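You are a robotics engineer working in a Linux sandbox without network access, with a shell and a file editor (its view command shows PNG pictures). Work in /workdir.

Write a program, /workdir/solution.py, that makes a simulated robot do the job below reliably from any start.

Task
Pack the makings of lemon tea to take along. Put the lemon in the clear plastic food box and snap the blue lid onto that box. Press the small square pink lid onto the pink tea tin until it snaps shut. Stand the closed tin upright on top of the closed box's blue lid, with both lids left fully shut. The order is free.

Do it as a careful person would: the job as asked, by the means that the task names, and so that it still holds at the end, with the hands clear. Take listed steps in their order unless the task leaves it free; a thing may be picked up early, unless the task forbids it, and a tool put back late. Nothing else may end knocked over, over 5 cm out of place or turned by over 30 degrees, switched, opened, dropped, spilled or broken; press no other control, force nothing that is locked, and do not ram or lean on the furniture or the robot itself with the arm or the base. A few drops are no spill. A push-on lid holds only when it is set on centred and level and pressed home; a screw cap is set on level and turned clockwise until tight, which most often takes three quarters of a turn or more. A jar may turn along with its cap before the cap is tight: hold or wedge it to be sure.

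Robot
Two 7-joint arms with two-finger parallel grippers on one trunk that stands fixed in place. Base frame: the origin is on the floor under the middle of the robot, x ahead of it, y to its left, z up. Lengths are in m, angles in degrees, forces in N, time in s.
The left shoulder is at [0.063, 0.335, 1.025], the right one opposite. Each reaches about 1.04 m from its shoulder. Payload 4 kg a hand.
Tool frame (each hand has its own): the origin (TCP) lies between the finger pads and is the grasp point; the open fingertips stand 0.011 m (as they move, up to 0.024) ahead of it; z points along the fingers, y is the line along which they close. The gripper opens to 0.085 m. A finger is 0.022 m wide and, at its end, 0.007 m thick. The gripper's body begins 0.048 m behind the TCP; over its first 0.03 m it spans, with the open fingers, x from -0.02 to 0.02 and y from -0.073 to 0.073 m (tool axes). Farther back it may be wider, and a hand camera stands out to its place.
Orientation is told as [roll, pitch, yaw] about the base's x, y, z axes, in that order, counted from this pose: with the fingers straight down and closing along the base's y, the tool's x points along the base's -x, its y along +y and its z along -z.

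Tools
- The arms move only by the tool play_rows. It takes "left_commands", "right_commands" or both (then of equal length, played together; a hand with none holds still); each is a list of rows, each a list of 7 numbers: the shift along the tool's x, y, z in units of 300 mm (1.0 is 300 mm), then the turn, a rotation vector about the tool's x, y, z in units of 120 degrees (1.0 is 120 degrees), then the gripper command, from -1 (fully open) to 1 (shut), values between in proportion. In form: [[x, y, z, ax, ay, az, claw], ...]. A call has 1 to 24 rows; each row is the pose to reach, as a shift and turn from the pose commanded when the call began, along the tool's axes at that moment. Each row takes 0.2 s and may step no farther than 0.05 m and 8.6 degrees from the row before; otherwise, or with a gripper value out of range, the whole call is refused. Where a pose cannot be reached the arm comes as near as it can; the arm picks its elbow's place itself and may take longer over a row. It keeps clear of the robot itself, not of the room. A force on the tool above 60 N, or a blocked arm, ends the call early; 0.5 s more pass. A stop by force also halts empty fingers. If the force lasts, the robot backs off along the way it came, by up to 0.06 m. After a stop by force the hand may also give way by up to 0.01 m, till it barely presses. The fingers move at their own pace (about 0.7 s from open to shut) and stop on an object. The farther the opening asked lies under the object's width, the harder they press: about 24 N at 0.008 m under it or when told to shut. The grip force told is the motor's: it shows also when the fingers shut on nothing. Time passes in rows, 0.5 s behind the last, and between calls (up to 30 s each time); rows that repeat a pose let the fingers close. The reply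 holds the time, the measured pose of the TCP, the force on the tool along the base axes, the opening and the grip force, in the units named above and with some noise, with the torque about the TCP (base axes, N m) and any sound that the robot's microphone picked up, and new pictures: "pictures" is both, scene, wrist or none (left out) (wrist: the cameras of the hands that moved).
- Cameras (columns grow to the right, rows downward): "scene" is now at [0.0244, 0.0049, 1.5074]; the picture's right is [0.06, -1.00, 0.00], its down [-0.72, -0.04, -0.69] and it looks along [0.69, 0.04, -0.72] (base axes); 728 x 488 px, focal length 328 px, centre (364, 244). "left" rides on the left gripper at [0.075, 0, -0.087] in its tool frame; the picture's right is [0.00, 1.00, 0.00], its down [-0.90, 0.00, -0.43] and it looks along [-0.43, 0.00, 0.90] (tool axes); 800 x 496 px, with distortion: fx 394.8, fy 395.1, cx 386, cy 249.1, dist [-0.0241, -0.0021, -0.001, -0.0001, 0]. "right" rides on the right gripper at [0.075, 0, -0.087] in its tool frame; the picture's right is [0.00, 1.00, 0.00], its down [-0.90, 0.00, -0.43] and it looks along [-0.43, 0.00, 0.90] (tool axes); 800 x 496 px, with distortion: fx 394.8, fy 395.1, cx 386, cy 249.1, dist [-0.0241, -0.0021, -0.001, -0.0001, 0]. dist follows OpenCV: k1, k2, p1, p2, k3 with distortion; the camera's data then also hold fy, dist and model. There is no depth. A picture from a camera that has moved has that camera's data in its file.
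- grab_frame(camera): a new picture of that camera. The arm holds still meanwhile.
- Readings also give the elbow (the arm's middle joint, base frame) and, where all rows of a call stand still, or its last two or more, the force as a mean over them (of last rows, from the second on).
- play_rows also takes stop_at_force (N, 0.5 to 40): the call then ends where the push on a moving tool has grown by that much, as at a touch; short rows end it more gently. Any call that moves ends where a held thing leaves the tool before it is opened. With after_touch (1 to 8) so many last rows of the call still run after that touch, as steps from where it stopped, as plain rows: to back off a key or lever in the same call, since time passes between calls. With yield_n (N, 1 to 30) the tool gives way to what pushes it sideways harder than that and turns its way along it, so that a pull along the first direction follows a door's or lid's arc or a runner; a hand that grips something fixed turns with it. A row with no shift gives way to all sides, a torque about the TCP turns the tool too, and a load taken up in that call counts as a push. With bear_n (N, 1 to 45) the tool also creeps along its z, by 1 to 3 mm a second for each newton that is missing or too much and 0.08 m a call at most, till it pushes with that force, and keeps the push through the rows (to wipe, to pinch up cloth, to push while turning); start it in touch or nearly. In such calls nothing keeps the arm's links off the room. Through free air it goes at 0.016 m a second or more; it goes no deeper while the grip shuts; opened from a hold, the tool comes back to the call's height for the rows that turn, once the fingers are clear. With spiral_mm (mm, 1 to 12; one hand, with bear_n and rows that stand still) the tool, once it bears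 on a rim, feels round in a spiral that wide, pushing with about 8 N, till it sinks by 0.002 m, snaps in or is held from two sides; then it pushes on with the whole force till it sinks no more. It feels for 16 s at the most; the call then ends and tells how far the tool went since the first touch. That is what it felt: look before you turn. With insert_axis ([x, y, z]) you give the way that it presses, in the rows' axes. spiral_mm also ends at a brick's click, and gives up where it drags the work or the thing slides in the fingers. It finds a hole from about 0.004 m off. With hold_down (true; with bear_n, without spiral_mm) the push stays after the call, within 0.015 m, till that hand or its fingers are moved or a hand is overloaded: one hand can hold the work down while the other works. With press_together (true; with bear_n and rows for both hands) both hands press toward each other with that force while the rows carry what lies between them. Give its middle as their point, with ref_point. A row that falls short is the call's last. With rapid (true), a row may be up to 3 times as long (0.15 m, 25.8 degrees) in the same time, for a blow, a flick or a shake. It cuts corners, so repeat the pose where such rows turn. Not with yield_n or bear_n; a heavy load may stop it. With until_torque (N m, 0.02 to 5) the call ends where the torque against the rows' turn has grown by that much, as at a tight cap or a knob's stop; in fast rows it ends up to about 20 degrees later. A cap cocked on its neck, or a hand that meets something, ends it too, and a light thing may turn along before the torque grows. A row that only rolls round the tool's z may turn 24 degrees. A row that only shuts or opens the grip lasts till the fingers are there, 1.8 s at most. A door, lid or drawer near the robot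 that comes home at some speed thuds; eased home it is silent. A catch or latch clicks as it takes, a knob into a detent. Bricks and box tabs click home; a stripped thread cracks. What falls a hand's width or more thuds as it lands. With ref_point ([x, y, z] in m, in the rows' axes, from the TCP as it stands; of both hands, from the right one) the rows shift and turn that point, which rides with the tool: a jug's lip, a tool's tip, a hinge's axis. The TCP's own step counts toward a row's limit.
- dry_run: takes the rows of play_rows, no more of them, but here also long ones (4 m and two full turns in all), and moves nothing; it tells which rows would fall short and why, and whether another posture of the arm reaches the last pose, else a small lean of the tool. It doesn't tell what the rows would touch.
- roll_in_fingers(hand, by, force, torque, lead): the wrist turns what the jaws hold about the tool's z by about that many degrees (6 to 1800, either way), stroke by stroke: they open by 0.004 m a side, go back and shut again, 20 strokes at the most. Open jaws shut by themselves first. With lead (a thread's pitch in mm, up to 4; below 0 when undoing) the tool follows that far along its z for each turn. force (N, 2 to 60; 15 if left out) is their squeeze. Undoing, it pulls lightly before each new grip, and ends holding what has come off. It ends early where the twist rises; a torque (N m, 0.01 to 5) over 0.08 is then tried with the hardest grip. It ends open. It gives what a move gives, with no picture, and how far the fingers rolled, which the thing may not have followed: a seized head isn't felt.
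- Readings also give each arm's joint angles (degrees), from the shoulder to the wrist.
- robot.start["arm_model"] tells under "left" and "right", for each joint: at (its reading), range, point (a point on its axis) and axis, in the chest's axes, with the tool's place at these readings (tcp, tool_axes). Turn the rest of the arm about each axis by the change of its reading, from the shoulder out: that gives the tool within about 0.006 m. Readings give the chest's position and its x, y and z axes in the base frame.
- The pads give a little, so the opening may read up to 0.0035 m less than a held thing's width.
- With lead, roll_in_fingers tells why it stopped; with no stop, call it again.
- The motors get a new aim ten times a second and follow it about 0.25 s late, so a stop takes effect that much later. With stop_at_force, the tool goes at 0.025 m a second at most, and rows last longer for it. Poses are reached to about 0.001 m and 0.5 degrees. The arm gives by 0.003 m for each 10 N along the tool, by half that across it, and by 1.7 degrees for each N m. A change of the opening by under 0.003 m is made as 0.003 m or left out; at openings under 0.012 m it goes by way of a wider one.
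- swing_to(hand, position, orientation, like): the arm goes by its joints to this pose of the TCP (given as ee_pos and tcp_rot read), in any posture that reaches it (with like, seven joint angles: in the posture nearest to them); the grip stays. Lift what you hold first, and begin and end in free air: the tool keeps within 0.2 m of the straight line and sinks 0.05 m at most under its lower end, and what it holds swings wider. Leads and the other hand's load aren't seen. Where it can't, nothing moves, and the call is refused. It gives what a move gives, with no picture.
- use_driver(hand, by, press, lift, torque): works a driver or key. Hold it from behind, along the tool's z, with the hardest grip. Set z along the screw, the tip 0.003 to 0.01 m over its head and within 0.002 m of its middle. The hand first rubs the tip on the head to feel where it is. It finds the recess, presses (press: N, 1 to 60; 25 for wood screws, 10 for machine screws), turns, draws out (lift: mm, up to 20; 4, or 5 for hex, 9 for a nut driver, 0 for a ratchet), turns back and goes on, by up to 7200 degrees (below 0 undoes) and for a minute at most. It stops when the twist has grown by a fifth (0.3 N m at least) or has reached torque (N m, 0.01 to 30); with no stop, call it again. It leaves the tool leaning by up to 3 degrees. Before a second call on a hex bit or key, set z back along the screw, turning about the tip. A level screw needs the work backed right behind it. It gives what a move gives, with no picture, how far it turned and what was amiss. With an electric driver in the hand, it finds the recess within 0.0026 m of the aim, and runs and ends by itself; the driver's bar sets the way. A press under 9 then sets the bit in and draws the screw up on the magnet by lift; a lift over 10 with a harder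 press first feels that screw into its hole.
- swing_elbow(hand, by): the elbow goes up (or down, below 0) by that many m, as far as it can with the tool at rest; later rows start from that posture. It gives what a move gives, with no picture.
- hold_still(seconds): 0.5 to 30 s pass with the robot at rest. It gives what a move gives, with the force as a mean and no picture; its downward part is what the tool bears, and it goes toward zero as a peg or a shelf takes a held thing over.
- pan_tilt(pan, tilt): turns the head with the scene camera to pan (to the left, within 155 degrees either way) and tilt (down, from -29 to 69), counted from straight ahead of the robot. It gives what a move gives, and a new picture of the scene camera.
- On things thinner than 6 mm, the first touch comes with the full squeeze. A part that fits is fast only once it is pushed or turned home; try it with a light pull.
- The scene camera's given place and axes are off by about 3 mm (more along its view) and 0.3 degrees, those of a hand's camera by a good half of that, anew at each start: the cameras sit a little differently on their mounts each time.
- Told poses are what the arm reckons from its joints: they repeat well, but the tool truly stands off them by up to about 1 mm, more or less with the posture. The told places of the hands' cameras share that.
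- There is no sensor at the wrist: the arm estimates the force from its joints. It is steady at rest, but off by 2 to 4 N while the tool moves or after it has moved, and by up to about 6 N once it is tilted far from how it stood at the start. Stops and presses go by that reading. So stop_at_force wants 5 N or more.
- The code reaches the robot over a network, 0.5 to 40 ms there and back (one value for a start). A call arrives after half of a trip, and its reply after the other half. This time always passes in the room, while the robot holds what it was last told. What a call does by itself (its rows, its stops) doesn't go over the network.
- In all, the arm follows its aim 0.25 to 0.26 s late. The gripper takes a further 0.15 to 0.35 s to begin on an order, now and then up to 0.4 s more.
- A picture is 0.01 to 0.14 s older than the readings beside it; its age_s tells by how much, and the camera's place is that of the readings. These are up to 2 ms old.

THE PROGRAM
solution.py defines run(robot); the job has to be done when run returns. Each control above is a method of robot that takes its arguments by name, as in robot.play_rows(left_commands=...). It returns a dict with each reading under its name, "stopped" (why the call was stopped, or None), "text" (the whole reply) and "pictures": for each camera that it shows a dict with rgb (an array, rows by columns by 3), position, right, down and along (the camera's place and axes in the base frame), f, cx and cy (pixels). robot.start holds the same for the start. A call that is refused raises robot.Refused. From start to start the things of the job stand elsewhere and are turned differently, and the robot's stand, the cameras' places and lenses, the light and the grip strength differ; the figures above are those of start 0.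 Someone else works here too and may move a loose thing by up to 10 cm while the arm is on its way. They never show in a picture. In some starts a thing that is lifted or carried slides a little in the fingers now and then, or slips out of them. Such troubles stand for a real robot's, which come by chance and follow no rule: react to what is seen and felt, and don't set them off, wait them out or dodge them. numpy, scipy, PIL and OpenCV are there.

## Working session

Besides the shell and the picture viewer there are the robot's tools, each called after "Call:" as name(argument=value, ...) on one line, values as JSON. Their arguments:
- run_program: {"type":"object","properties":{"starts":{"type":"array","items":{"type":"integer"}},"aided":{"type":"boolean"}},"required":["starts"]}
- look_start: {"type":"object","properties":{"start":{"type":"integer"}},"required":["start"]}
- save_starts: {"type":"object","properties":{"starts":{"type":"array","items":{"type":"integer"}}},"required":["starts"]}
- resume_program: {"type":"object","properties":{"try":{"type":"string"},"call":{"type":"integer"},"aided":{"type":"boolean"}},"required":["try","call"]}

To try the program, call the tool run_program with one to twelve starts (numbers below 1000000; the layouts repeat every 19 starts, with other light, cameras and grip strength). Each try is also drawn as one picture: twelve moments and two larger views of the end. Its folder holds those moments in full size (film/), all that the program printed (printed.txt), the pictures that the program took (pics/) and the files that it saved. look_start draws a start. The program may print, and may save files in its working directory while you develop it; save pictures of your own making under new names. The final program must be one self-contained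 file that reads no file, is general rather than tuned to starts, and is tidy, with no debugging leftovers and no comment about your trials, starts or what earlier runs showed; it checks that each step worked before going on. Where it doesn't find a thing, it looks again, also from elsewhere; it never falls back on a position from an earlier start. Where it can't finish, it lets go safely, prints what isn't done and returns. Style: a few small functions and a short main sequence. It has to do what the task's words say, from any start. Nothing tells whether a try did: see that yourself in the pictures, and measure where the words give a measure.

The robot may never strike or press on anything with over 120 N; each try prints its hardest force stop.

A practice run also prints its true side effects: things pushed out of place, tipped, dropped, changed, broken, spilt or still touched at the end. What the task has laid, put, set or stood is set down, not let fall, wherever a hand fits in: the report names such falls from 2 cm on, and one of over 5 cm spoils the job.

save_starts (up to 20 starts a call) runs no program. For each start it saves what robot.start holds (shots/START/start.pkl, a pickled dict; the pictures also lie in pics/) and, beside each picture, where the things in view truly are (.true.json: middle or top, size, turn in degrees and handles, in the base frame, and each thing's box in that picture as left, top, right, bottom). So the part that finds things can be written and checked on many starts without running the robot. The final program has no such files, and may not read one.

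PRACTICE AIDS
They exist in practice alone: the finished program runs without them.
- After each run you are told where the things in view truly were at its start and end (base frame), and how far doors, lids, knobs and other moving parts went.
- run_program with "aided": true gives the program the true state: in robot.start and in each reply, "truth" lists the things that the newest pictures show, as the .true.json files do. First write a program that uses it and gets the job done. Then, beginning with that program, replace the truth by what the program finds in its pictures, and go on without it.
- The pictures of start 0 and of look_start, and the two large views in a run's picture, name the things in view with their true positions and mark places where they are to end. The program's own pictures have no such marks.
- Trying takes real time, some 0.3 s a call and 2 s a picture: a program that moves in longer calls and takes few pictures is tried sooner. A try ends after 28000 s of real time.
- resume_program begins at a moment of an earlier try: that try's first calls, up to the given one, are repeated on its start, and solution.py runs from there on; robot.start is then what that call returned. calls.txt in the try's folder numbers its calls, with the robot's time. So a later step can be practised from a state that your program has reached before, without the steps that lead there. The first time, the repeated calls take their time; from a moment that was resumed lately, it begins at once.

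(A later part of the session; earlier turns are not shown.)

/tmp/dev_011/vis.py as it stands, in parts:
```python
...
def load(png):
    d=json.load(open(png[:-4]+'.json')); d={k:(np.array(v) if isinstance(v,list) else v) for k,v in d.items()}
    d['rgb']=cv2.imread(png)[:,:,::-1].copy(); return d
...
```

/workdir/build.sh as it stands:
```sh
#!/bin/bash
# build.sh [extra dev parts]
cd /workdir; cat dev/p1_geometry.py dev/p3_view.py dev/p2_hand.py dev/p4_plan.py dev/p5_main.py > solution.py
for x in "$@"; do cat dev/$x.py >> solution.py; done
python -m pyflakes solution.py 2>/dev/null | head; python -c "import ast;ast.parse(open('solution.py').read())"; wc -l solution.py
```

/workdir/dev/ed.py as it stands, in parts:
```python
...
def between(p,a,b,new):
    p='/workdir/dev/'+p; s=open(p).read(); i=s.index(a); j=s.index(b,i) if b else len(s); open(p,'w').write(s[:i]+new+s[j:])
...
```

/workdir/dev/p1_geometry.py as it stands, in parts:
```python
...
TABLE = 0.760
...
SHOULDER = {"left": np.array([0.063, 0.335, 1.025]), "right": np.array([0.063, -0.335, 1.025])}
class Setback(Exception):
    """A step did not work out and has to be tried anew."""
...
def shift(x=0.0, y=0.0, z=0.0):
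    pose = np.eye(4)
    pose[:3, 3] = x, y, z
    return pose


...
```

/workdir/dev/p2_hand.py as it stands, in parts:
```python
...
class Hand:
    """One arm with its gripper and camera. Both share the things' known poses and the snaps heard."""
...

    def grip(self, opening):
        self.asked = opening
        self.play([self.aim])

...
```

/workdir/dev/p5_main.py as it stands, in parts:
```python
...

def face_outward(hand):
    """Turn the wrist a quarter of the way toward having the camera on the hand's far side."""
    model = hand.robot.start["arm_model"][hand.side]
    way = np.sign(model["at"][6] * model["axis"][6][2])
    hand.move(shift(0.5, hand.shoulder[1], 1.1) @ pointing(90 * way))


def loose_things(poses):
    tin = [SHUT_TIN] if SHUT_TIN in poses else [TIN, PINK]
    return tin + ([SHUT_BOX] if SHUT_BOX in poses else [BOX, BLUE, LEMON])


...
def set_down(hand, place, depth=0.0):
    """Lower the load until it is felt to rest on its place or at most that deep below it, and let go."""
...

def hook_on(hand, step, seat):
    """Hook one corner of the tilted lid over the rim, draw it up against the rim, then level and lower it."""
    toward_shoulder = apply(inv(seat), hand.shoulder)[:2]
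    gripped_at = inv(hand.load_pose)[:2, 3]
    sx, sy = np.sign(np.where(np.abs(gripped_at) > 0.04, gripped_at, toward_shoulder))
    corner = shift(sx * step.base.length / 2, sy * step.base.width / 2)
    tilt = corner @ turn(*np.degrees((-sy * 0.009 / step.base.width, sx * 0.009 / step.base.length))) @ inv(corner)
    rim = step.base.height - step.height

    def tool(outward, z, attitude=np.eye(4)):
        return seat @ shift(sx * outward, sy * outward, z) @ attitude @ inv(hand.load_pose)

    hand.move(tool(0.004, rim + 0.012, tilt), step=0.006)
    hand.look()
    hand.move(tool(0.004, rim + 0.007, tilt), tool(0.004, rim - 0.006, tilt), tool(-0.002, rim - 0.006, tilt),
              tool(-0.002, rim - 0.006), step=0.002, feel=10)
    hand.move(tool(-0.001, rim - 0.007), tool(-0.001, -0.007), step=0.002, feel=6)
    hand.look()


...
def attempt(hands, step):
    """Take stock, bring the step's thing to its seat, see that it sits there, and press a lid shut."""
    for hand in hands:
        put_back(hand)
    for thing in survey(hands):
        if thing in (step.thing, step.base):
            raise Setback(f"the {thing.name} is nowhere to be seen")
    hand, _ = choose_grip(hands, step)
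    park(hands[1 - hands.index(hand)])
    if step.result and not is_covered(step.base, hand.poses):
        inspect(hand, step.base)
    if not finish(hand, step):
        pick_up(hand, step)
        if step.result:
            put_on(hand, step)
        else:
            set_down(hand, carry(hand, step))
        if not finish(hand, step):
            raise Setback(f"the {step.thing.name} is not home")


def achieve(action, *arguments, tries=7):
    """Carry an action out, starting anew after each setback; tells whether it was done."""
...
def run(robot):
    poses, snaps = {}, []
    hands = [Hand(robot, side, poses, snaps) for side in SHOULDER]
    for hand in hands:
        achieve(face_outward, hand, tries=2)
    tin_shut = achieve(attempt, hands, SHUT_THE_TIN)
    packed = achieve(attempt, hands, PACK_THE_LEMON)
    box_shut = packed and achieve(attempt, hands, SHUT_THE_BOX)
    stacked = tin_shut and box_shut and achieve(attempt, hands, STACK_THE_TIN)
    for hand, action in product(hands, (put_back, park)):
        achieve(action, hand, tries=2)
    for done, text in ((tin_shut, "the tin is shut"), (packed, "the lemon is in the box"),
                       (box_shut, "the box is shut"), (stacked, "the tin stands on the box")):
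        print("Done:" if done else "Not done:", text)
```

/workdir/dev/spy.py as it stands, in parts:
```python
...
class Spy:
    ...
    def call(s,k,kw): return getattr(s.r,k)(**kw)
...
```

```bash
cd /workdir && cat dev/p1_geometry.py dev/p3_view.py; cat dev/ed.py
```

```text
"""Pack a lemon in a food box, shut the box and a tea tin, and stand the tin on the box."""
import time
from collections import namedtuple
from functools import lru_cache, partial
from itertools import product

import cv2
import numpy as np
from scipy import ndimage
from scipy.spatial.transform import Rotation

# Poses are 4 x 4 matrices in m. A thing's frame lies at the middle of its foot, x along its length, z up.
Thing = namedtuple("Thing", "name length width height corner")
LEMON = Thing("lemon", 0.080, 0.057, 0.057, 0.028)
BOX = Thing("food box", 0.192, 0.132, 0.063, 0.022)
TIN = Thing("tea tin", 0.074, 0.074, 0.113, 0.012)
BLUE = Thing("blue lid", 0.200, 0.140, 0.017, 0.026)
PINK = Thing("pink lid", 0.082, 0.082, 0.018, 0.012)
SHUT_BOX = Thing("closed box", 0.200, 0.140, 0.070, 0.026)
SHUT_TIN = Thing("closed tin", 0.082, 0.082, 0.116, 0.012)
RIDGE = 0.012                           # width of the blue lid's raised edge
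PANEL = {BLUE: 0.013, PINK: 0.018}      # height of a lid's middle over its foot
TABLE = 0.760

OPEN = 0.085
WRIST = 0.3095                          # from the wrist's centre to the TCP
REACH = 0.718                           # from the shoulder to the wrist, elbow slightly bent
SHOULDER = {"left": np.array([0.063, 0.335, 1.025]), "right": np.array([0.063, -0.335, 1.025])}


class Setback(Exception):
    """A step did not work out and has to be tried anew."""


# ---------------------------------------------------------------- geometry

def shift(x=0.0, y=0.0, z=0.0):
    pose = np.eye(4)
    pose[:3, 3] = x, y, z
    return pose


def turn(x=0.0, y=0.0, z=0.0):
    """The pose turned by a rotation vector in degrees."""
    pose = np.eye(4)
    pose[:3, :3] = cv2.Rodrigues(np.radians([x, y, z]))[0]
    return pose


def inv(pose):
    return np.linalg.inv(pose)


def apply(pose, points):
    return np.asarray(points) @ pose[:3, :3].T + pose[:3, 3]


def rotvec(pose):
    return Rotation.from_matrix(pose[:3, :3]).as_rotvec(degrees=True)


def yaw_of(pose):
    return np.degrees(np.arctan2(pose[1, 0], pose[0, 0]))


def tilt_of(pose):
    return np.degrees(np.arccos(min(abs(pose[2, 2]), 1.0)))


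def apart(a, b):
    return np.linalg.norm(a[:3, 3] - b[:3, 3])


def mismatch(a, b):
    """The distance of two poses, a degree counted as a millimetre."""
    return apart(a, b) + 0.001 * np.linalg.norm(rotvec(inv(a) @ b))


def blend(a, b, share):
    step = inv(a) @ b
    return a @ shift(*step[:3, 3] * share) @ turn(*rotvec(step) * share)


def at_height(pose, z):
    return shift(z=z - pose[2, 3]) @ pose


def spun(pose, angle):
    """The pose turned on the spot about the upright."""
    return shift(*pose[:3, 3]) @ turn(z=angle) @ shift(*-pose[:3, 3]) @ pose


def pointing(heading, pitch=0.0):
    """Fingers down and camera toward the heading, then the fingers swung that way by pitch."""
    return turn(z=heading) @ turn(y=-pitch) @ turn(x=180)


def ring(length, width, corner, z, count):
    """Evenly spaced points round a rounded rectangle, and their outward normals."""
    angles = np.concatenate([np.linspace(k, k + 1, 12) for k in range(4)] + [[4]]) * np.pi / 2
    signs = np.repeat([(1, 1), (-1, 1), (-1, -1), (1, -1), (1, 1)], [12, 12, 12, 12, 1], axis=0)
    line = signs * (length / 2 - corner, width / 2 - corner) + corner * np.c_[np.cos(angles), np.sin(angles)]
    way = np.r_[0, np.cumsum(np.linalg.norm(np.diff(line, axis=0), axis=1))]
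    marks = (np.arange(count) + 0.5) / count * way[-1]
    x, y, angle = (np.interp(marks, way, values) for values in (*line.T, angles))
    return np.c_[x, y, np.full(count, z)], np.c_[np.cos(angle), np.sin(angle), np.zeros(count)]


def hull(thing):
    """Points round a thing's surface."""
    if thing is LEMON:
        return LOOKS[LEMON].rings[:, ::4].reshape(-1, 3)
    return np.vstack([ring(thing.length, thing.width, thing.corner, z, 40)[0] for z in (0, thing.height)])


def distance_to(thing, pose, points):
    """From points to a thing; the open food box counts as hollow."""
    local = apply(inv(pose), points)
    over = np.abs(local[..., :2]) - (thing.length / 2 - thing.corner, thing.width / 2 - thing.corner)
    beside = np.linalg.norm(np.maximum(over, 0), axis=-1) + np.minimum(over.max(axis=-1), 0) - thing.corner
    if thing is BOX:
        beside = np.abs(beside + 0.005) - 0.005
    above = np.abs(local[..., 2] - thing.height / 2) - thing.height / 2
    return np.hypot(np.maximum(beside, 0), np.maximum(above, 0)) + np.minimum(np.maximum(beside, above), 0)


def fingertip(opening):
    """How far the fingertips stand ahead of the TCP."""
    return np.sqrt(0.0575 ** 2 - (opening / 2 - 0.0055) ** 2) - 0.033


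# ---------------------------------------------------------------- seeing

class View:
    """A picture with its camera, and the part of it that the hand hides."""

    def __init__(self, picture):
        self.rgb = picture["rgb"].astype(np.float32)
        self.blind = np.zeros(self.rgb.shape[:2], bool)
        self.pose = shift(*picture["position"])
        self.pose[:3, :3] = Rotation.from_matrix(np.c_[picture["right"], picture["down"], picture["along"]]).as_matrix()
        self.focal = np.array([picture["f"], picture.get("fy", picture["f"])])
        self.centre = np.array([picture["cx"], picture["cy"]])
        self.dist = picture.get("dist", np.zeros(5))
        self.measured = lru_cache(lambda colour: colour(self.rgb))

    def pixels(self, points):
        """Where points given in the camera's frame appear."""
        depth = np.maximum(points[..., 2], 1e-3)
        x, y = np.clip(points[..., 0] / depth, -2, 2), np.clip(points[..., 1] / depth, -2, 2)
        k1, k2, p1, p2, k3 = self.dist
        r = x * x + y * y
        gain = 1 + r * (k1 + r * (k2 + r * k3)) + 2 * (p1 * y + p2 * x)
        return np.stack([x * gain + p2 * r, y * gain + p1 * r], -1) * self.focal + self.centre

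    def project(self, points):
        return self.pixels(apply(inv(self.pose), points))


def in_sight(blind, pixels):
    column, row = np.moveaxis(np.round(pixels).astype(int), -1, 0)
    inside = (column > 4) & (column < blind.shape[1] - 5) & (row > 4) & (row < blind.shape[0] - 5)
    return inside & ~blind[row * inside, column * inside]


def sample(image, pixels):
    return cv2.remap(image, pixels.astype(np.float32), None, cv2.INTER_LINEAR, borderMode=cv2.BORDER_REPLICATE)


def tint(*weights):
    """A measure of colour that light and shade leave nearly unchanged."""
    return lambda rgb: rgb @ np.float32(weights) / (rgb.sum(axis=-1) + 30)


def haze(rgb):
    """The faint blue of clear plastic; strongly coloured things are left out."""
    blue = tint(-25, 0, 25)(rgb)
    return np.where((blue > -8) & (blue < 3.5), blue, np.nan)


def darkness(rgb):
    return -np.log(rgb.sum(axis=-1) + 60)


# What a thing looks like: rings of points whose outermost make its outline, the way the rings run at
# each point, and a measure of colour that is about one higher on the thing than beside it.
Look = namedtuple("Look", "rings tangents colour")


def rounded(length, width, corner, profile, colour):
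    """The look of a rounded rectangle whose side follows a profile of (inset, height) pairs."""
    points, normals = ring(length, width, corner, 0, 160)
    rings = np.array([points - inset * normals + (0, 0, z) for inset, z in profile])
    return Look(rings, np.cross((0, 0, 1), normals), colour)


def oval(length, width, colour):
    angle = np.linspace(0, 2 * np.pi, 80, endpoint=False)
    equator = np.c_[length * np.cos(angle), width * np.sin(angle), 0 * angle] / 2
    rings = np.array([equator * np.cos(a) + (0, 0, width / 2 * (1 + np.sin(a))) for a in np.linspace(-1.2, 1.2, 13)])
    return Look(rings, np.roll(equator, -1, axis=0) - np.roll(equator, 1, axis=0), colour)


def finger_edges():
    """The look of the open finger pads' straight edges, in the tool's frame."""
    lines = [((10.5, 44.0, 8.3), (10.5, 47.5, 8.3)), ((11.5, 48.6, 5.5), (11.5, 48.6, 1.0)),
             ((-4.5, 42.5, 11.0), (5.5, 42.5, 11.0)), ((-10.5, 42.5, -20.0), (-10.5, 42.5, 3.0))]
    lines += [((x1, -y1, z1), (x0, -y0, z0)) for (x0, y0, z0), (x1, y1, z1) in lines]
    ends = np.array(lines) / 1000
    points = np.concatenate([np.linspace(a, b, 10) for a, b in ends])
    return Look(points[None], np.repeat(ends[:, 0] - ends[:, 1], 10, axis=0), darkness)


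FINGERS = finger_edges()
LOOKS = {
    LEMON: oval(0.077, 0.057, tint(1.5, 1.5, -3)),
    BOX: rounded(0.1902, 0.1304, 0.0253, [(0, 0.0622)], haze),
    TIN: rounded(0.0707, 0.0707, 0.0144, [(0, 0.113)], darkness),
    BLUE: rounded(0.1988, 0.139, 0.0297, [(0, 0.003), (0, 0.0143), (0.002, 0.017)], tint(-2.5, 0, 2.5)),
    PINK: rounded(0.0766, 0.0766, 0.015, [(-0.0007, 0), (0, 0.015), (0.002, 0.018)], tint(4, -6, 2)),
}
LOOKS[SHUT_BOX] = LOOKS[BLUE]._replace(rings=LOOKS[BLUE].rings + (0, 0, SHUT_BOX.height - BLUE.height))
LOOKS[SHUT_TIN] = LOOKS[PINK]._replace(rings=LOOKS[PINK].rings + (0, 0, SHUT_TIN.height - PINK.height))


def slope_map(colour, view, grid):
    """The way in which a measure of colour grows over a level grid."""
    pixels = view.project(grid)
    values = cv2.GaussianBlur(sample(cv2.GaussianBlur(view.measured(colour), (3, 3), 0), pixels), (0, 0), 1.0)
    slopes = np.nan_to_num(np.dstack(np.gradient(values))) * in_sight(view.blind, pixels)[..., None]
    return slopes / np.sqrt((slopes ** 2).sum(axis=2, keepdims=True) + 0.01)


def search(thing, view, foot, low, high):
    """The three likeliest level poses of a thing with its foot at that height and its middle between two corners."""
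    look, cell = LOOKS[thing], 0.002 if thing in (BOX, TIN) else 0.003
    edge = look.rings[len(look.rings) // 2]
    normals = np.cross(look.tangents, (0, 0, 1)) / np.linalg.norm(look.tangents, axis=1)[:, None]
    margin = int(np.linalg.norm(edge[:, :2], axis=1).max() / cell) + 2
    xs, ys = (np.arange(a - margin * cell, b + (margin + 1) * cell, cell) for a, b in zip(low, high))
    slopes = slope_map(look.colour, view, np.dstack(np.meshgrid(xs, ys, foot + edge[0, 2], indexing="ij")))
    yaws, scores = range(0, 90 if thing.length == thing.width else 180, 3 if thing.length > 0.1 else 6), []
    for yaw in yaws:
        stencil = np.zeros((2 * margin + 1, 2 * margin + 1, 2), np.float32)
        cells = np.round(apply(turn(z=yaw), edge)[:, :2] / cell).astype(int) + margin
        np.add.at(stencil, tuple(cells.T), -apply(turn(z=yaw), normals)[:, :2] / len(edge))
        scores.append(cv2.matchTemplate(slopes, stencil, cv2.TM_CCORR))
    score = np.max(scores, axis=0)
    peaks = sorted(zip(*np.nonzero(score == ndimage.maximum_filter(score, 21))), key=lambda at: -score[at])
    return [shift(xs[i + margin], ys[j + margin], foot) @ turn(z=yaws[np.argmax([s[i, j] for s in scores])])
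            for i, j in peaks[:3]]


def edges(look, view, colour, pose, span):
    """The outline at this pose: its points, their normals in the picture, how many pixels farther out
    the picture has an edge, how clear that edge is, and whether the point is in sight."""
    pixels = view.project(apply(pose, look.rings))
    along = view.project(apply(pose, look.rings[-1] + 1e-3 * look.tangents)) - pixels[-1]
    normals = along[:, ::-1] * (-1, 1) / (np.linalg.norm(along, axis=1)[:, None] + 1e-12)
    outermost = (pixels * normals).sum(axis=2).argmax(axis=0), np.arange(len(normals))
    points, pixels = look.rings[outermost], pixels[outermost]
    steps = np.arange(-span - 1, span + 1.1, 0.5)
    lines = pixels[:, None] + steps[:, None] * normals[:, None]
    values = np.mean([sample(colour, lines + k * normals[:, None, ::-1] * (1, -1)) for k in range(-2, 3)], axis=0)
    falls = -7 * np.nan_to_num(ndimage.gaussian_filter1d(values, 2.0, axis=1, order=1, mode="nearest"))
    peak = falls[:, 1:-1].argmax(axis=1) + 1
    a, b, c = (falls[np.arange(len(peak)), peak + k] for k in (-1, 0, 1))
    out = steps[peak] + 0.5 * np.clip((c - a) / np.maximum(4 * b - 2 * a - 2 * c, 1e-6), -1, 1)
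    seen = in_sight(view.blind, pixels)
    clear = np.clip((b - 0.1) / 0.25, 0, 1) * seen * in_sight(view.blind, pixels + out[:, None] * normals)
    return points, normals, out, clear, seen


# A fitted pose, the share of its outline that lies on edges in the pictures, and the share that is in sight.
Sighting = namedtuple("Sighting", "pose support seen")
LEVEL = (0.03, 0.03, 0, 0, 0, 20)
FREE = (0.03, 0.03, 0.02, 15, 15, 20)


def fit(look, views, guess, play=LEVEL, spans=(10, 6, 4, 4), pivot=np.eye(4)):
    """Pull an outline onto the pictures' edges. The play says how far it may shift and turn about the pivot."""
    def posed(values):
        return guess @ pivot @ shift(*(values * play)[:3]) @ turn(*(values * play)[3:]) @ inv(pivot)

    values = np.zeros(6)
    for span in spans:
        parts, nudged = [], [posed(values + nudge) for nudge in 1e-3 * np.eye(7, 6, -1)]
        for view in views:
            points, normals, *rest = edges(look, view, view.measured(look.colour), nudged[0], span)
            moved = np.array([view.project(apply(pose, points)) for pose in nudged])
            parts.append(np.column_stack([np.einsum("kij,ij->ik", moved[1:] - moved[0], normals) / 1e-3, *rest]))
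        rates, out, clear, seen = np.hsplit(np.vstack(parts), (6, 7, 8))
        step = np.zeros((6, 1))
        for scale in (span, span / 2, span / 4, span / 4, span / 4):
            weighted = rates * clear / (1 + ((out - rates @ step) / scale) ** 2) ** 2 / 4
            step = np.linalg.solve(weighted.T @ rates + np.eye(6), weighted.T @ out - values[:, None])
        values = values + step[:, 0]
    on_edge = clear ** 2 * (np.abs(out - rates @ step) < max(2, span / 2))
    on_edge, seen = (each.reshape(len(views), -1).sum(axis=0) for each in (on_edge, seen))
    return Sighting(posed(values), np.sqrt(on_edge / np.maximum(seen, 1)).mean(), (seen > 0).mean())


def best(sightings, margin=0.0):
    """The sighting with the most support; the others have to beat the first by the margin."""
    first, *others = sightings
    rival = max(others, key=lambda sighting: sighting.support, default=first)
    return rival if rival.support > first.support + margin else first


# The heights over the table at which a thing may lie level: on the table, on its seat, on a rim.
PERCHES = {LEMON: (0, 0.004), BLUE: (0, 0.054, 0.063), PINK: (0, 0.099, 0.113), SHUT_TIN: (0, 0.066)}


def is_plausible(thing, pose):
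    lowest = apply(pose, hull(thing))[:, 2].min() - TABLE
    return tilt_of(pose) < 45 and -0.012 < lowest < PERCHES[thing][-1] + 0.015


def locate(thing, views, last, area=None, enough=0.65):
    """The best sighting of a thing in an area, or else near its last pose. Unless a level pose has
    enough support, a lid may also lie askew."""
    x, y = last[:2, 3]
    area, levels = area or ((x - 0.13, y - 0.13), (x + 0.13, y + 0.13)), []
    for foot in TABLE + np.array(PERCHES.get(thing, [0])):
        guesses = [pose for view in views for pose in search(thing, view, foot, *area)]
        guesses.append(shift(x, y, foot) @ turn(z=yaw_of(last)))
        levels.append(best(fit(LOOKS[thing], views, guess) for guess in guesses))
        if levels[-1].support > 0.9:
            break
    if thing not in (BLUE, PINK, SHUT_TIN) or best(levels).support > enough:
        return best(levels)
    askew = [fit(LOOKS[thing], views, level.pose @ turn(*lean), FREE, (40, 25, 16, 10, 6, 4, 4))
             for level in levels[:2] for lean in ((0, 0), (20, 0), (-20, 0), (0, 20), (0, -20))]
    return best([best(levels)] + [sighting for sighting in askew if is_plausible(thing, sighting.pose)], 0.1)


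def sub(p,a,b):
    p='/workdir/dev/'+p; s=open(p).read(); assert s.count(a)>=1,(p,a); open(p,'w').write(s.replace(a,b))
def between(p,a,b,new):
    p='/workdir/dev/'+p; s=open(p).read(); i=s.index(a); j=s.index(b,i) if b else len(s); open(p,'w').write(s[:i]+new+s[j:])
G,Vw,H,P,M='p1_geometry.py','p3_view.py','p2_hand.py','p4_plan.py','p5_main.py'
```

```bash
cd /workdir && ls runs | tail -20; cat dev/spy.py; ls runs/024_start209; cat runs/024_start209/printed.txt | head -30
```

```text
021_start171
022_start112
023_start118
024_start200
024_start201
024_start202
024_start203
024_start204
024_start205
024_start206
024_start207
024_start208
024_start209
024_start210
024_start211
025_start208
025_start209
026_start0
026_start208
026_start209


# ================= development logging
import pickle, time, traceback
LOG=open('log.txt','w')
def log(*a): print(*a,file=LOG,flush=True)
def fmt(p): return f"{np.round(p[:3,3],4).tolist()} yaw {yaw_of(p):.1f} tilt {tilt_of(p):.1f}"
class Spy:
    def __init__(s,r):
        s.r=r; s.start=r.start; s.Refused=r.Refused; s.n=0; s.raw={}; s.eat(r.start); s.meta=[]
    def eat(s,r):
        for x in r.get('truth') or []:
            if 'centre' not in x: continue
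            n={'lemon':LEMON,'food box':BOX,'tea tin':TIN}.get(x['name'])
            if x['name']=='lid': n=BLUE if max(x['size'])>0.15 else PINK
            if n:
                raw=(x['centre'],x.get('yaw'),x.get('tilt'),x['foot_top_z'])
                if s.raw.get(n.name)!=raw: log('      TRUE',n.name,*raw)
                s.raw[n.name]=raw
    def call(s,k,kw): return getattr(s.r,k)(**kw)
    def __getattr__(s,k):
        def f(**kw):
            r=s.call(k,kw); s.n+=1
            if k=='play_rows':
                h='left' if 'left_commands' in kw else 'right'
                ex=[l[:400].replace('the force on the tool changed by as much as was asked; the commanded pose now lies on the row','FORCE')[:250] for l in r['text'].split('\n') if not l.startswith(('left_','right_','chest','head p','time','left j','right j'))]
                log(f"  {s.n} t{r['time_s']} {h[0]} n{len(kw[h+'_commands'])}",r[h+'_ee_pos'],r[h+'_tcp_rot'],'F',r[h+'_contact_force'],'op',r[h+'_opening'],*ex,'J',np.round(r[h+'_joint angles']).astype(int).tolist())
            else: log(f'  {s.n}',k,kw,*[l for l in r['text'].split('\n') if 'heard' in l])
            s.eat(r); return r
        return f
def _wrap(name,show):
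    f=globals()[name]
    def g(*a,**k):
        t0=time.process_time(); r=f(*a,**k); log(name.upper(),show(r,*a),f'({time.process_time()-t0:.2f}s)'); return r
    globals()[name]=g
_wrap('locate',lambda r,t,*a:f'{t.name} {fmt(r.pose)} {r.support:.2f}/{r.seen:.2f}')
_wrap('choose_grip',lambda r,hs,st:f'{st.thing.name} {r[0].side} {fmt(hs[0].poses[st.thing]@r[1])}')
_wrap('is_seated',lambda r,st,p,P:f'{st.thing.name} {r} {fmt(inv(P[st.base]@shift(z=st.height))@p)}')
_wrap('lookout',lambda r,h,b,g:f'{np.round((r-g)[:3,3],3)} {share_in_view(h,b,[r])}')
_fit=fit; FITS=[]
def fit(*a,**k):
    r=_fit(*a,**k); FITS.append(r); return r
_track=track
def track(h,t,v):
    FITS.clear(); old=h.poses[t]; r=_track(h,t,v); log('TRACK',t.name,r,f'{FITS[0].support:.2f}/{FITS[0].seen:.2f}',fmt(h.poses[t]),'d',np.round((h.poses[t]-old)[:3,3]*1000,1)); return r
_look=Hand.look
def _l(h):
    lp=h.load_pose; FITS.clear(); v=_look(h); R=h.robot
    if h.load in SLIDE:
        a=h.pose@lp; b=h.pose@h.load_pose; log('HELD',h.load.name,f'{FITS[0].support:.2f}/{FITS[0].seen:.2f}',np.round((b-a)[:3,3]*1000,1),np.round(rotvec(inv(a)@b),1),fmt(b))
    elif FITS: log('FINGERS',h.side,round(FITS[0].support,2),np.round(h.fingers.pose[:3,3]*1000,1))
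    R.meta.append(dict(n=R.n,side=h.side,truth=dict(R.raw),cam=v.pose,blind=np.packbits(v.blind),poses={t.name:p for t,p in h.poses.items()},tool=h.pose,tool2=v.pose@h.fingers.pose@inv(h.mount),load=h.load and h.load.name,load_pose=lp,opening=h.opening))
    return v
Hand.look=_l
_play=Hand.play
def _p(h,poses,**k):
    _play(h,poses,**k); log('   e',np.round((h.pose-h.aim)[:3,3]*1000,1),np.round(rotvec(h.pose@inv(h.aim)),2),'stop' if h.reply['stopped'] else '')
Hand.play=_p
_init=Setback.__init__
def _i(s,*a): log('SETBACK',*a); _init(s,*a)
Setback.__init__=_i
_run=run
def run(robot):
    import gzip
    R=Spy(robot)
    try: _run(R)
    finally: pickle.dump(R.meta,gzip.open('meta.pkl.gz','wb'))
calls.txt
film
film.png
pics
printed.txt
solution.py
Setback: the left arm did not get where it was sent
Setback: the left arm did not get where it was sent
Setback: the left arm did not get where it was sent
Setback: the left arm did not get where it was sent
Setback: the left arm did not get where it was sent
Setback: the left arm did not get where it was sent
Setback: the left arm did not get where it was sent
Setback: the left arm did not get where it was sent
Setback: the left arm did not get where it was sent
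Setback: the left arm did not get where it was sent
Setback: the left arm did not get where it was sent
Done: the tin is shut
Not done: the lemon is in the box
Not done: the box is shut
Not done: the tin stands on the box
```

```bash
cd /workdir && cat dev/x_fault.py; cat dev/ends.sh
```

```text
# ================= fault injection: stale beliefs stand in for moved things
RNG=[None]; PLAN={}; CUR=[None]; DEAF=[]
def corrupt(poses,t):
    for _ in range(200):
        a=RNG[0].uniform(0,6.283); d=RNG[0].uniform(0.03,0.1)
        p=spun(shift(d*np.cos(a),d*np.sin(a))@poses[t],RNG[0].uniform(-20,20))
        if 0.62<p[0,3]<0.87 and all(distance_to(o,q,apply(p,hull(t))).min()>0.015 for o,q in poses.items() if o is not t and not (o is LEMON and t is BOX)): break
    print('FAULT',CUR[0].thing.name,t.name,round(d,3)); log('FAULT',t.name,fmt(poses[t]),'->',fmt(p)); poses[t]=p
def due(k):
    if CUR[0] and PLAN.get(CUR[0].thing)==k: del PLAN[CUR[0].thing]; print(k,end=' '); return True
_attempt=attempt
def attempt(hands,step): CUR[0]=step; _attempt(hands,step)
_survey=survey
def survey(hands):
    r=_survey(hands)
    if due('A'): corrupt(hands[0].poses,CUR[0].thing)
    if due('B'): corrupt(hands[0].poses,CUR[0].base)
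    return r
_pick=pick_up
def pick_up(h,step):
    if due('C'): corrupt(h.poses,step.thing)
    if due('D'): corrupt(h.poses,step.thing); DEAF.append(1)
    _pick(h,step)
    if due('E'): corrupt(h.poses,step.base)
    if due('F'): h.robot.drop=True; print('DROP',step.thing.name)
_track2=track
def track(h,t,v):
    if DEAF: DEAF.clear(); return True
    return _track2(h,t,v)
Spy.drop=False
def _call(s,k,kw):
    if k=='play_rows' and s.drop:
        s.drop=False; key=[x for x in kw if x.endswith('commands')][0]; rows=kw[key]; i=int(RNG[0].integers(1,len(rows)))
        kw=dict(kw,**{key:(rows[:i]+[rows[i][:6]+[-1]]*3+rows[i:]+[rows[-1]]*3)[:24]})
    return getattr(s.r,k)(**kw)
Spy.call=_call
_run2=run
def run(robot):
    RNG[0]=np.random.default_rng(int(robot.start['pictures']['scene']['rgb'].sum()))
    for t,ks in ((PINK,'ABCDE'),(LEMON,'ACDEFF'),(BLUE,'ABCDE'),(SHUT_TIN,'ACDEE')): PLAN[t]=ks[RNG[0].integers(len(ks))]
    _run2(robot)
for d in runs/$1_*; do echo -n "$(basename $d) "; for n in "tea tin" "pink lid" "blue lid"; do grep "TRUE $n" $d/log.txt | tail -1 | sed 's/.*\[.*, .*, \(.*\)\] .* \(.*\) \(\[.*\]\)/\1 \3/' | tr '\n' ' '; done; echo; done | awk '{k=$0; sub(/^[^ ]+ /,"",k); c[k]++; e[k]=$1} END{for(k in c) print c[k],k,e[k]}'
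```

```bash
cd /workdir && grep -vE "grab_frame|TRUE" runs/025_start209/log.txt | grep -n -B8 -A14 -m1 SETBACK | cut -c1-700
```

```text
99-   e [-0.4  0.5  0.6] [ 0.05 -0.04  0.04] 
100-LOOKOUT [0.   0.06 0.  ] [0.83333333] (0.05s)
101-  48 t103.6 l n15 [0.7401, 0.0973, 0.8829] [12.2, 7.8, -162.8] F [0.4, 0.4, -0.9] op 0.0533 J [174, -68, 111, 52, 61, 74, -58]
102-   e [ 0.   0.3 -0.1] [-0.09 -0.   -0.01] 
103-LOCATE food box [0.74, 0.0371, 0.76] yaw 136.4 tilt 0.0 0.47/0.58 (0.21s)
104-TRACK food box True 0.47/0.58 [0.74, 0.0371, 0.76] yaw 136.4 tilt 0.0 d [-1.3  1.3  0. ]
105-  50 t106.0 l n4 [0.7398, 0.0769, 0.8826] [12.1, 7.7, -162.5] F [-1.2, -0.3, 0.3] op 0.0533 left hand out of reach, approached as far as the arm can: row 2 (row 2: joint 1 at its end (1 is at the shoulder); short by 0.01 m and 0.0 degrees) J [175, -74, 96, 50, 76, 82, -62]
106-   e [ 0.4 39.3 -0.4] [-0.02  0.12 -0.11] 
107:SETBACK the left arm did not get where it was sent
108-  51 t106.7 l n16 [0.7407, 0.0789, 0.8931] [12.1, 7.7, -162.1] F [0.1, -0.4, -1.4] op 0.0533 left hand out of reach, approached as far as the arm can: row 1 (row 1: joint 1 at its end (1 is at the shoulder); short by 0.03 m and 0.0 degrees) J [176, -74, 96, 49, 75, 82, -62]
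109-   e [ -37.2 -453.6   68.1] [ -0.05   0.12 -21.46] 
110-SETBACK the left arm did not get where it was sent
111-  52 t107.5 l n16 [0.7416, 0.0818, 0.9034] [12.6, 7.8, -161.6] F [0.1, -0.7, 0.3] op 0.0533 left hand out of reach, approached as far as the arm can: row 1 (row 1: joint 1 at its end (1 is at the shoulder); short by 0.02 m and 0.0 degrees) J [175, -73, 95, 48, 75, 83, -62]
112-   e [ -36.3 -450.7   78.4] [ -0.44  -0.21 -21.02] 
113-SETBACK the left arm did not get where it was sent
114-  53 t108.3 l n16 [0.7413, 0.0826, 0.9111] [12.5, 7.8, -161.7] F [-1.0, 1.3, -1.5] op 0.0533 left hand out of reach, approached as far as the arm can: row 1 (row 1: joint 1 at its end (1 is at the shoulder); short by 0.012 m and 0.0 degrees) J [175, -72, 95, 48, 74, 84, -61]
115-   e [ -36.6 -449.9   86.1] [ -0.35  -0.16 -21.11] 
116-SETBACK the left arm did not get where it was sent
117-  54 t109.0 l n16 [0.7423, 0.0841, 0.9179] [12.6, 7.8, -161.2] F [0.2, -0.5, -1.7] op 0.0533 left hand out of reach, approached as far as the arm can: row 1 (row 1: joint 1 at its end (1 is at the shoulder); short by 0.004 m and 0.0 degrees) J [176, -72, 95, 47, 74, 84, -61]
118-   e [ -35.6 -448.4   92.9] [ -0.43  -0.21 -20.62] 
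119-SETBACK the left arm did not get where it was sent
120-  55 t112.9 l n16 [0.7785, 0.5318, 0.824] [12.2, 7.9, -140.7] F [0.9, 1.7, 1.6] op 0.0533 J [142, -80, 97, 42, 74, 78, -42]
121-   e [ 0.6 -0.7 -1. ] [-0.02 -0.11 -0.07] 
```

```bash
cd /workdir && python - <<'E'
import pickle,glob,numpy as np
for f in sorted(glob.glob('shots/*/start.pkl'),key=lambda s:int(s.split('/')[1])):
    r=pickle.load(open(f,'rb'))
    print(f.split('/')[1],*[(np.round(r[s+'_ee_pos'],2).tolist(),np.round(r[s+'_joint angles']).astype(int).tolist()) for s in('left','right')])
print(r['arm_model']['left']['range'])
E
```

```text
0 ([0.49, 0.39, 1.07], [32, 24, 63, 83, -21, 86, -151]) ([0.45, -0.09, 1.04], [11, 24, -30, 81, 12, 79, 138])
1 ([0.35, 0.7, 1.02], [-59, 24, -9, 82, 4, 75, -131]) ([0.45, -0.11, 1.06], [12, 21, -26, 80, 9, 82, 142])
2 ([0.41, 0.65, 1.05], [-30, 23, 22, 77, -8, 81, -129]) ([0.49, -0.24, 1.07], [-28, 30, -66, 80, 27, 87, 144])
3 ([0.29, 0.59, 1.05], [-54, 6, -5, 99, 1, 75, -131]) ([0.43, -0.15, 1.05], [-1, 19, -37, 86, 11, 78, 143])
4 ([0.41, 0.2, 1.08], [-6, 12, -32, 90, 6, 80, 153]) ([0.5, -0.21, 1.04], [-16, 29, -52, 80, 23, 82, 145])
5 ([0.29, 0.59, 1.08], [-41, 5, 7, 95, -1, 80, -131]) ([0.43, -0.16, 1.06], [-6, 19, -44, 86, 13, 80, 142])
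6 ([0.29, 0.59, 1.09], [-51, 5, -2, 93, 0, 82, -131]) ([0.44, -0.14, 1.07], [0, 19, -37, 83, 12, 81, 142])
7 ([0.4, 0.66, 1.04], [-32, 23, 19, 79, -8, 79, -129]) ([0.42, -0.19, 1.09], [-24, 18, -62, 86, 16, 85, 143])
8 ([0.29, 0.59, 1.11], [-46, 4, 3, 91, 0, 85, -132]) ([0.44, -0.15, 1.05], [-4, 20, -42, 86, 14, 79, 141])
9 ([0.5, 0.2, 1.01], [-17, 34, -57, 84, 28, 78, 139]) ([0.49, -0.23, 1.04], [-26, 32, -65, 84, 29, 82, 141])
10 ([0.3, 0.58, 1.08], [-50, 5, -4, 94, 0, 81, -134]) ([0.44, -0.14, 1.05], [-4, 20, -42, 86, 14, 78, 140])
11 ([0.27, 0.6, 1.09], [-28, 4, 27, 95, -2, 81, -125]) ([0.45, -0.11, 1.09], [12, 20, -26, 75, 9, 87, 143])
12 ([0.5, 0.22, 1.04], [-4, 22, -27, 82, 10, 78, 157]) ([0.5, -0.2, 1.05], [-14, 29, -50, 78, 22, 83, 146])
13 ([0.51, 0.18, 1.03], [-10, 32, -48, 78, 23, 80, 142]) ([0.42, -0.19, 1.09], [-15, 15, -48, 86, 12, 84, 147])
14 ([0.29, 0.59, 1.11], [-51, 5, -2, 89, 0, 86, -132]) ([0.43, -0.16, 1.1], [-7, 18, -45, 80, 13, 86, 143])
15 ([0.3, 0.58, 1.06], [-48, 6, -3, 98, 0, 77, -134]) ([0.51, -0.19, 1.03], [-11, 29, -46, 80, 21, 80, 145])
16 ([0.42, 0.19, 1.1], [-4, 12, -32, 84, 6, 86, 152]) ([0.47, -0.27, 1.07], [-37, 34, -79, 84, 33, 89, 140])
17 ([0.29, 0.59, 1.11], [-53, 4, -5, 90, 0, 86, -132]) ([0.43, -0.16, 1.11], [-7, 18, -46, 78, 13, 89, 143])
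18 ([0.5, 0.22, 1.05], [-12, 24, -39, 80, 15, 81, 153]) ([0.43, -0.15, 1.09], [-4, 18, -40, 81, 12, 85, 144])
19 ([0.52, 0.35, 1.05], [36, 30, 66, 81, -28, 86, -152]) ([0.53, -0.12, 1.02], [7, 33, -32, 70, 17, 81, 143])
[[-175.0, 175.0], [-126.0, 126.0], [-175.0, 175.0], [2.0, 145.0], [-175.0, 175.0], [-117.0, 117.0], [-175.0, 175.0]]
```

```bash
cd /workdir && PYTHONPATH=. python - <<'E'
from dev.ed import *
between(M,'def face_outward(hand):','def loose_things','')
sub(M,'''    for hand in hands:
        achieve(face_outward, hand, tries=2)
''','''    for hand in [hand for hand in hands if not achieve(hand.unwind, tries=1)]:
        achieve(hand.unwind, tries=2)
''')
sub(H,'''    def grip(self, opening):''','''    def unwind(self):
        """Swing into a posture with the camera on the hand's far side and all joints far from their ends."""
        self.reply = self.call("swing_to", hand=self.side, position=[0.6, float(self.shoulder[1]), 1.15],
                               orientation=[0, 30, 180], like=[0, 15, 0, 85, 0, 50, 0])
        self.aim = self.pose
        if self.reply["stopped"]:
            raise Setback(f"the {self.side} arm was stopped")

    def grip(self, opening):''')
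sub(M,'''def hook_on(hand, step, seat):''','''def let_go(hand):
    """Set a load down on whatever lies under it."""
    if hand.load:
        place = shift(z=-0.02) @ hand.pose @ hand.load_pose
        set_down(hand, place, place[2, 3] - TABLE)


def hook_on(hand, step, seat):''')
sub(M,'(put_back, park)','(put_back, let_go, park)')
E
cat > dev/x_swing.py <<'E'


def run(robot):
    r=robot.start
    J=lambda r,s:np.round(r[s+'_joint angles']).astype(int).tolist()
    for s in SHOULDER:
        h=Hand(robot,s,{},[])
        print(s[0],np.round(r[s+'_ee_pos'],2).tolist(),J(r,s),end=' ')
        if achieve(h.unwind,tries=1): print('->',h.reply['time_s'],J(h.reply,s))
E
./build.sh x_swing
```

```text
928 solution.py
```

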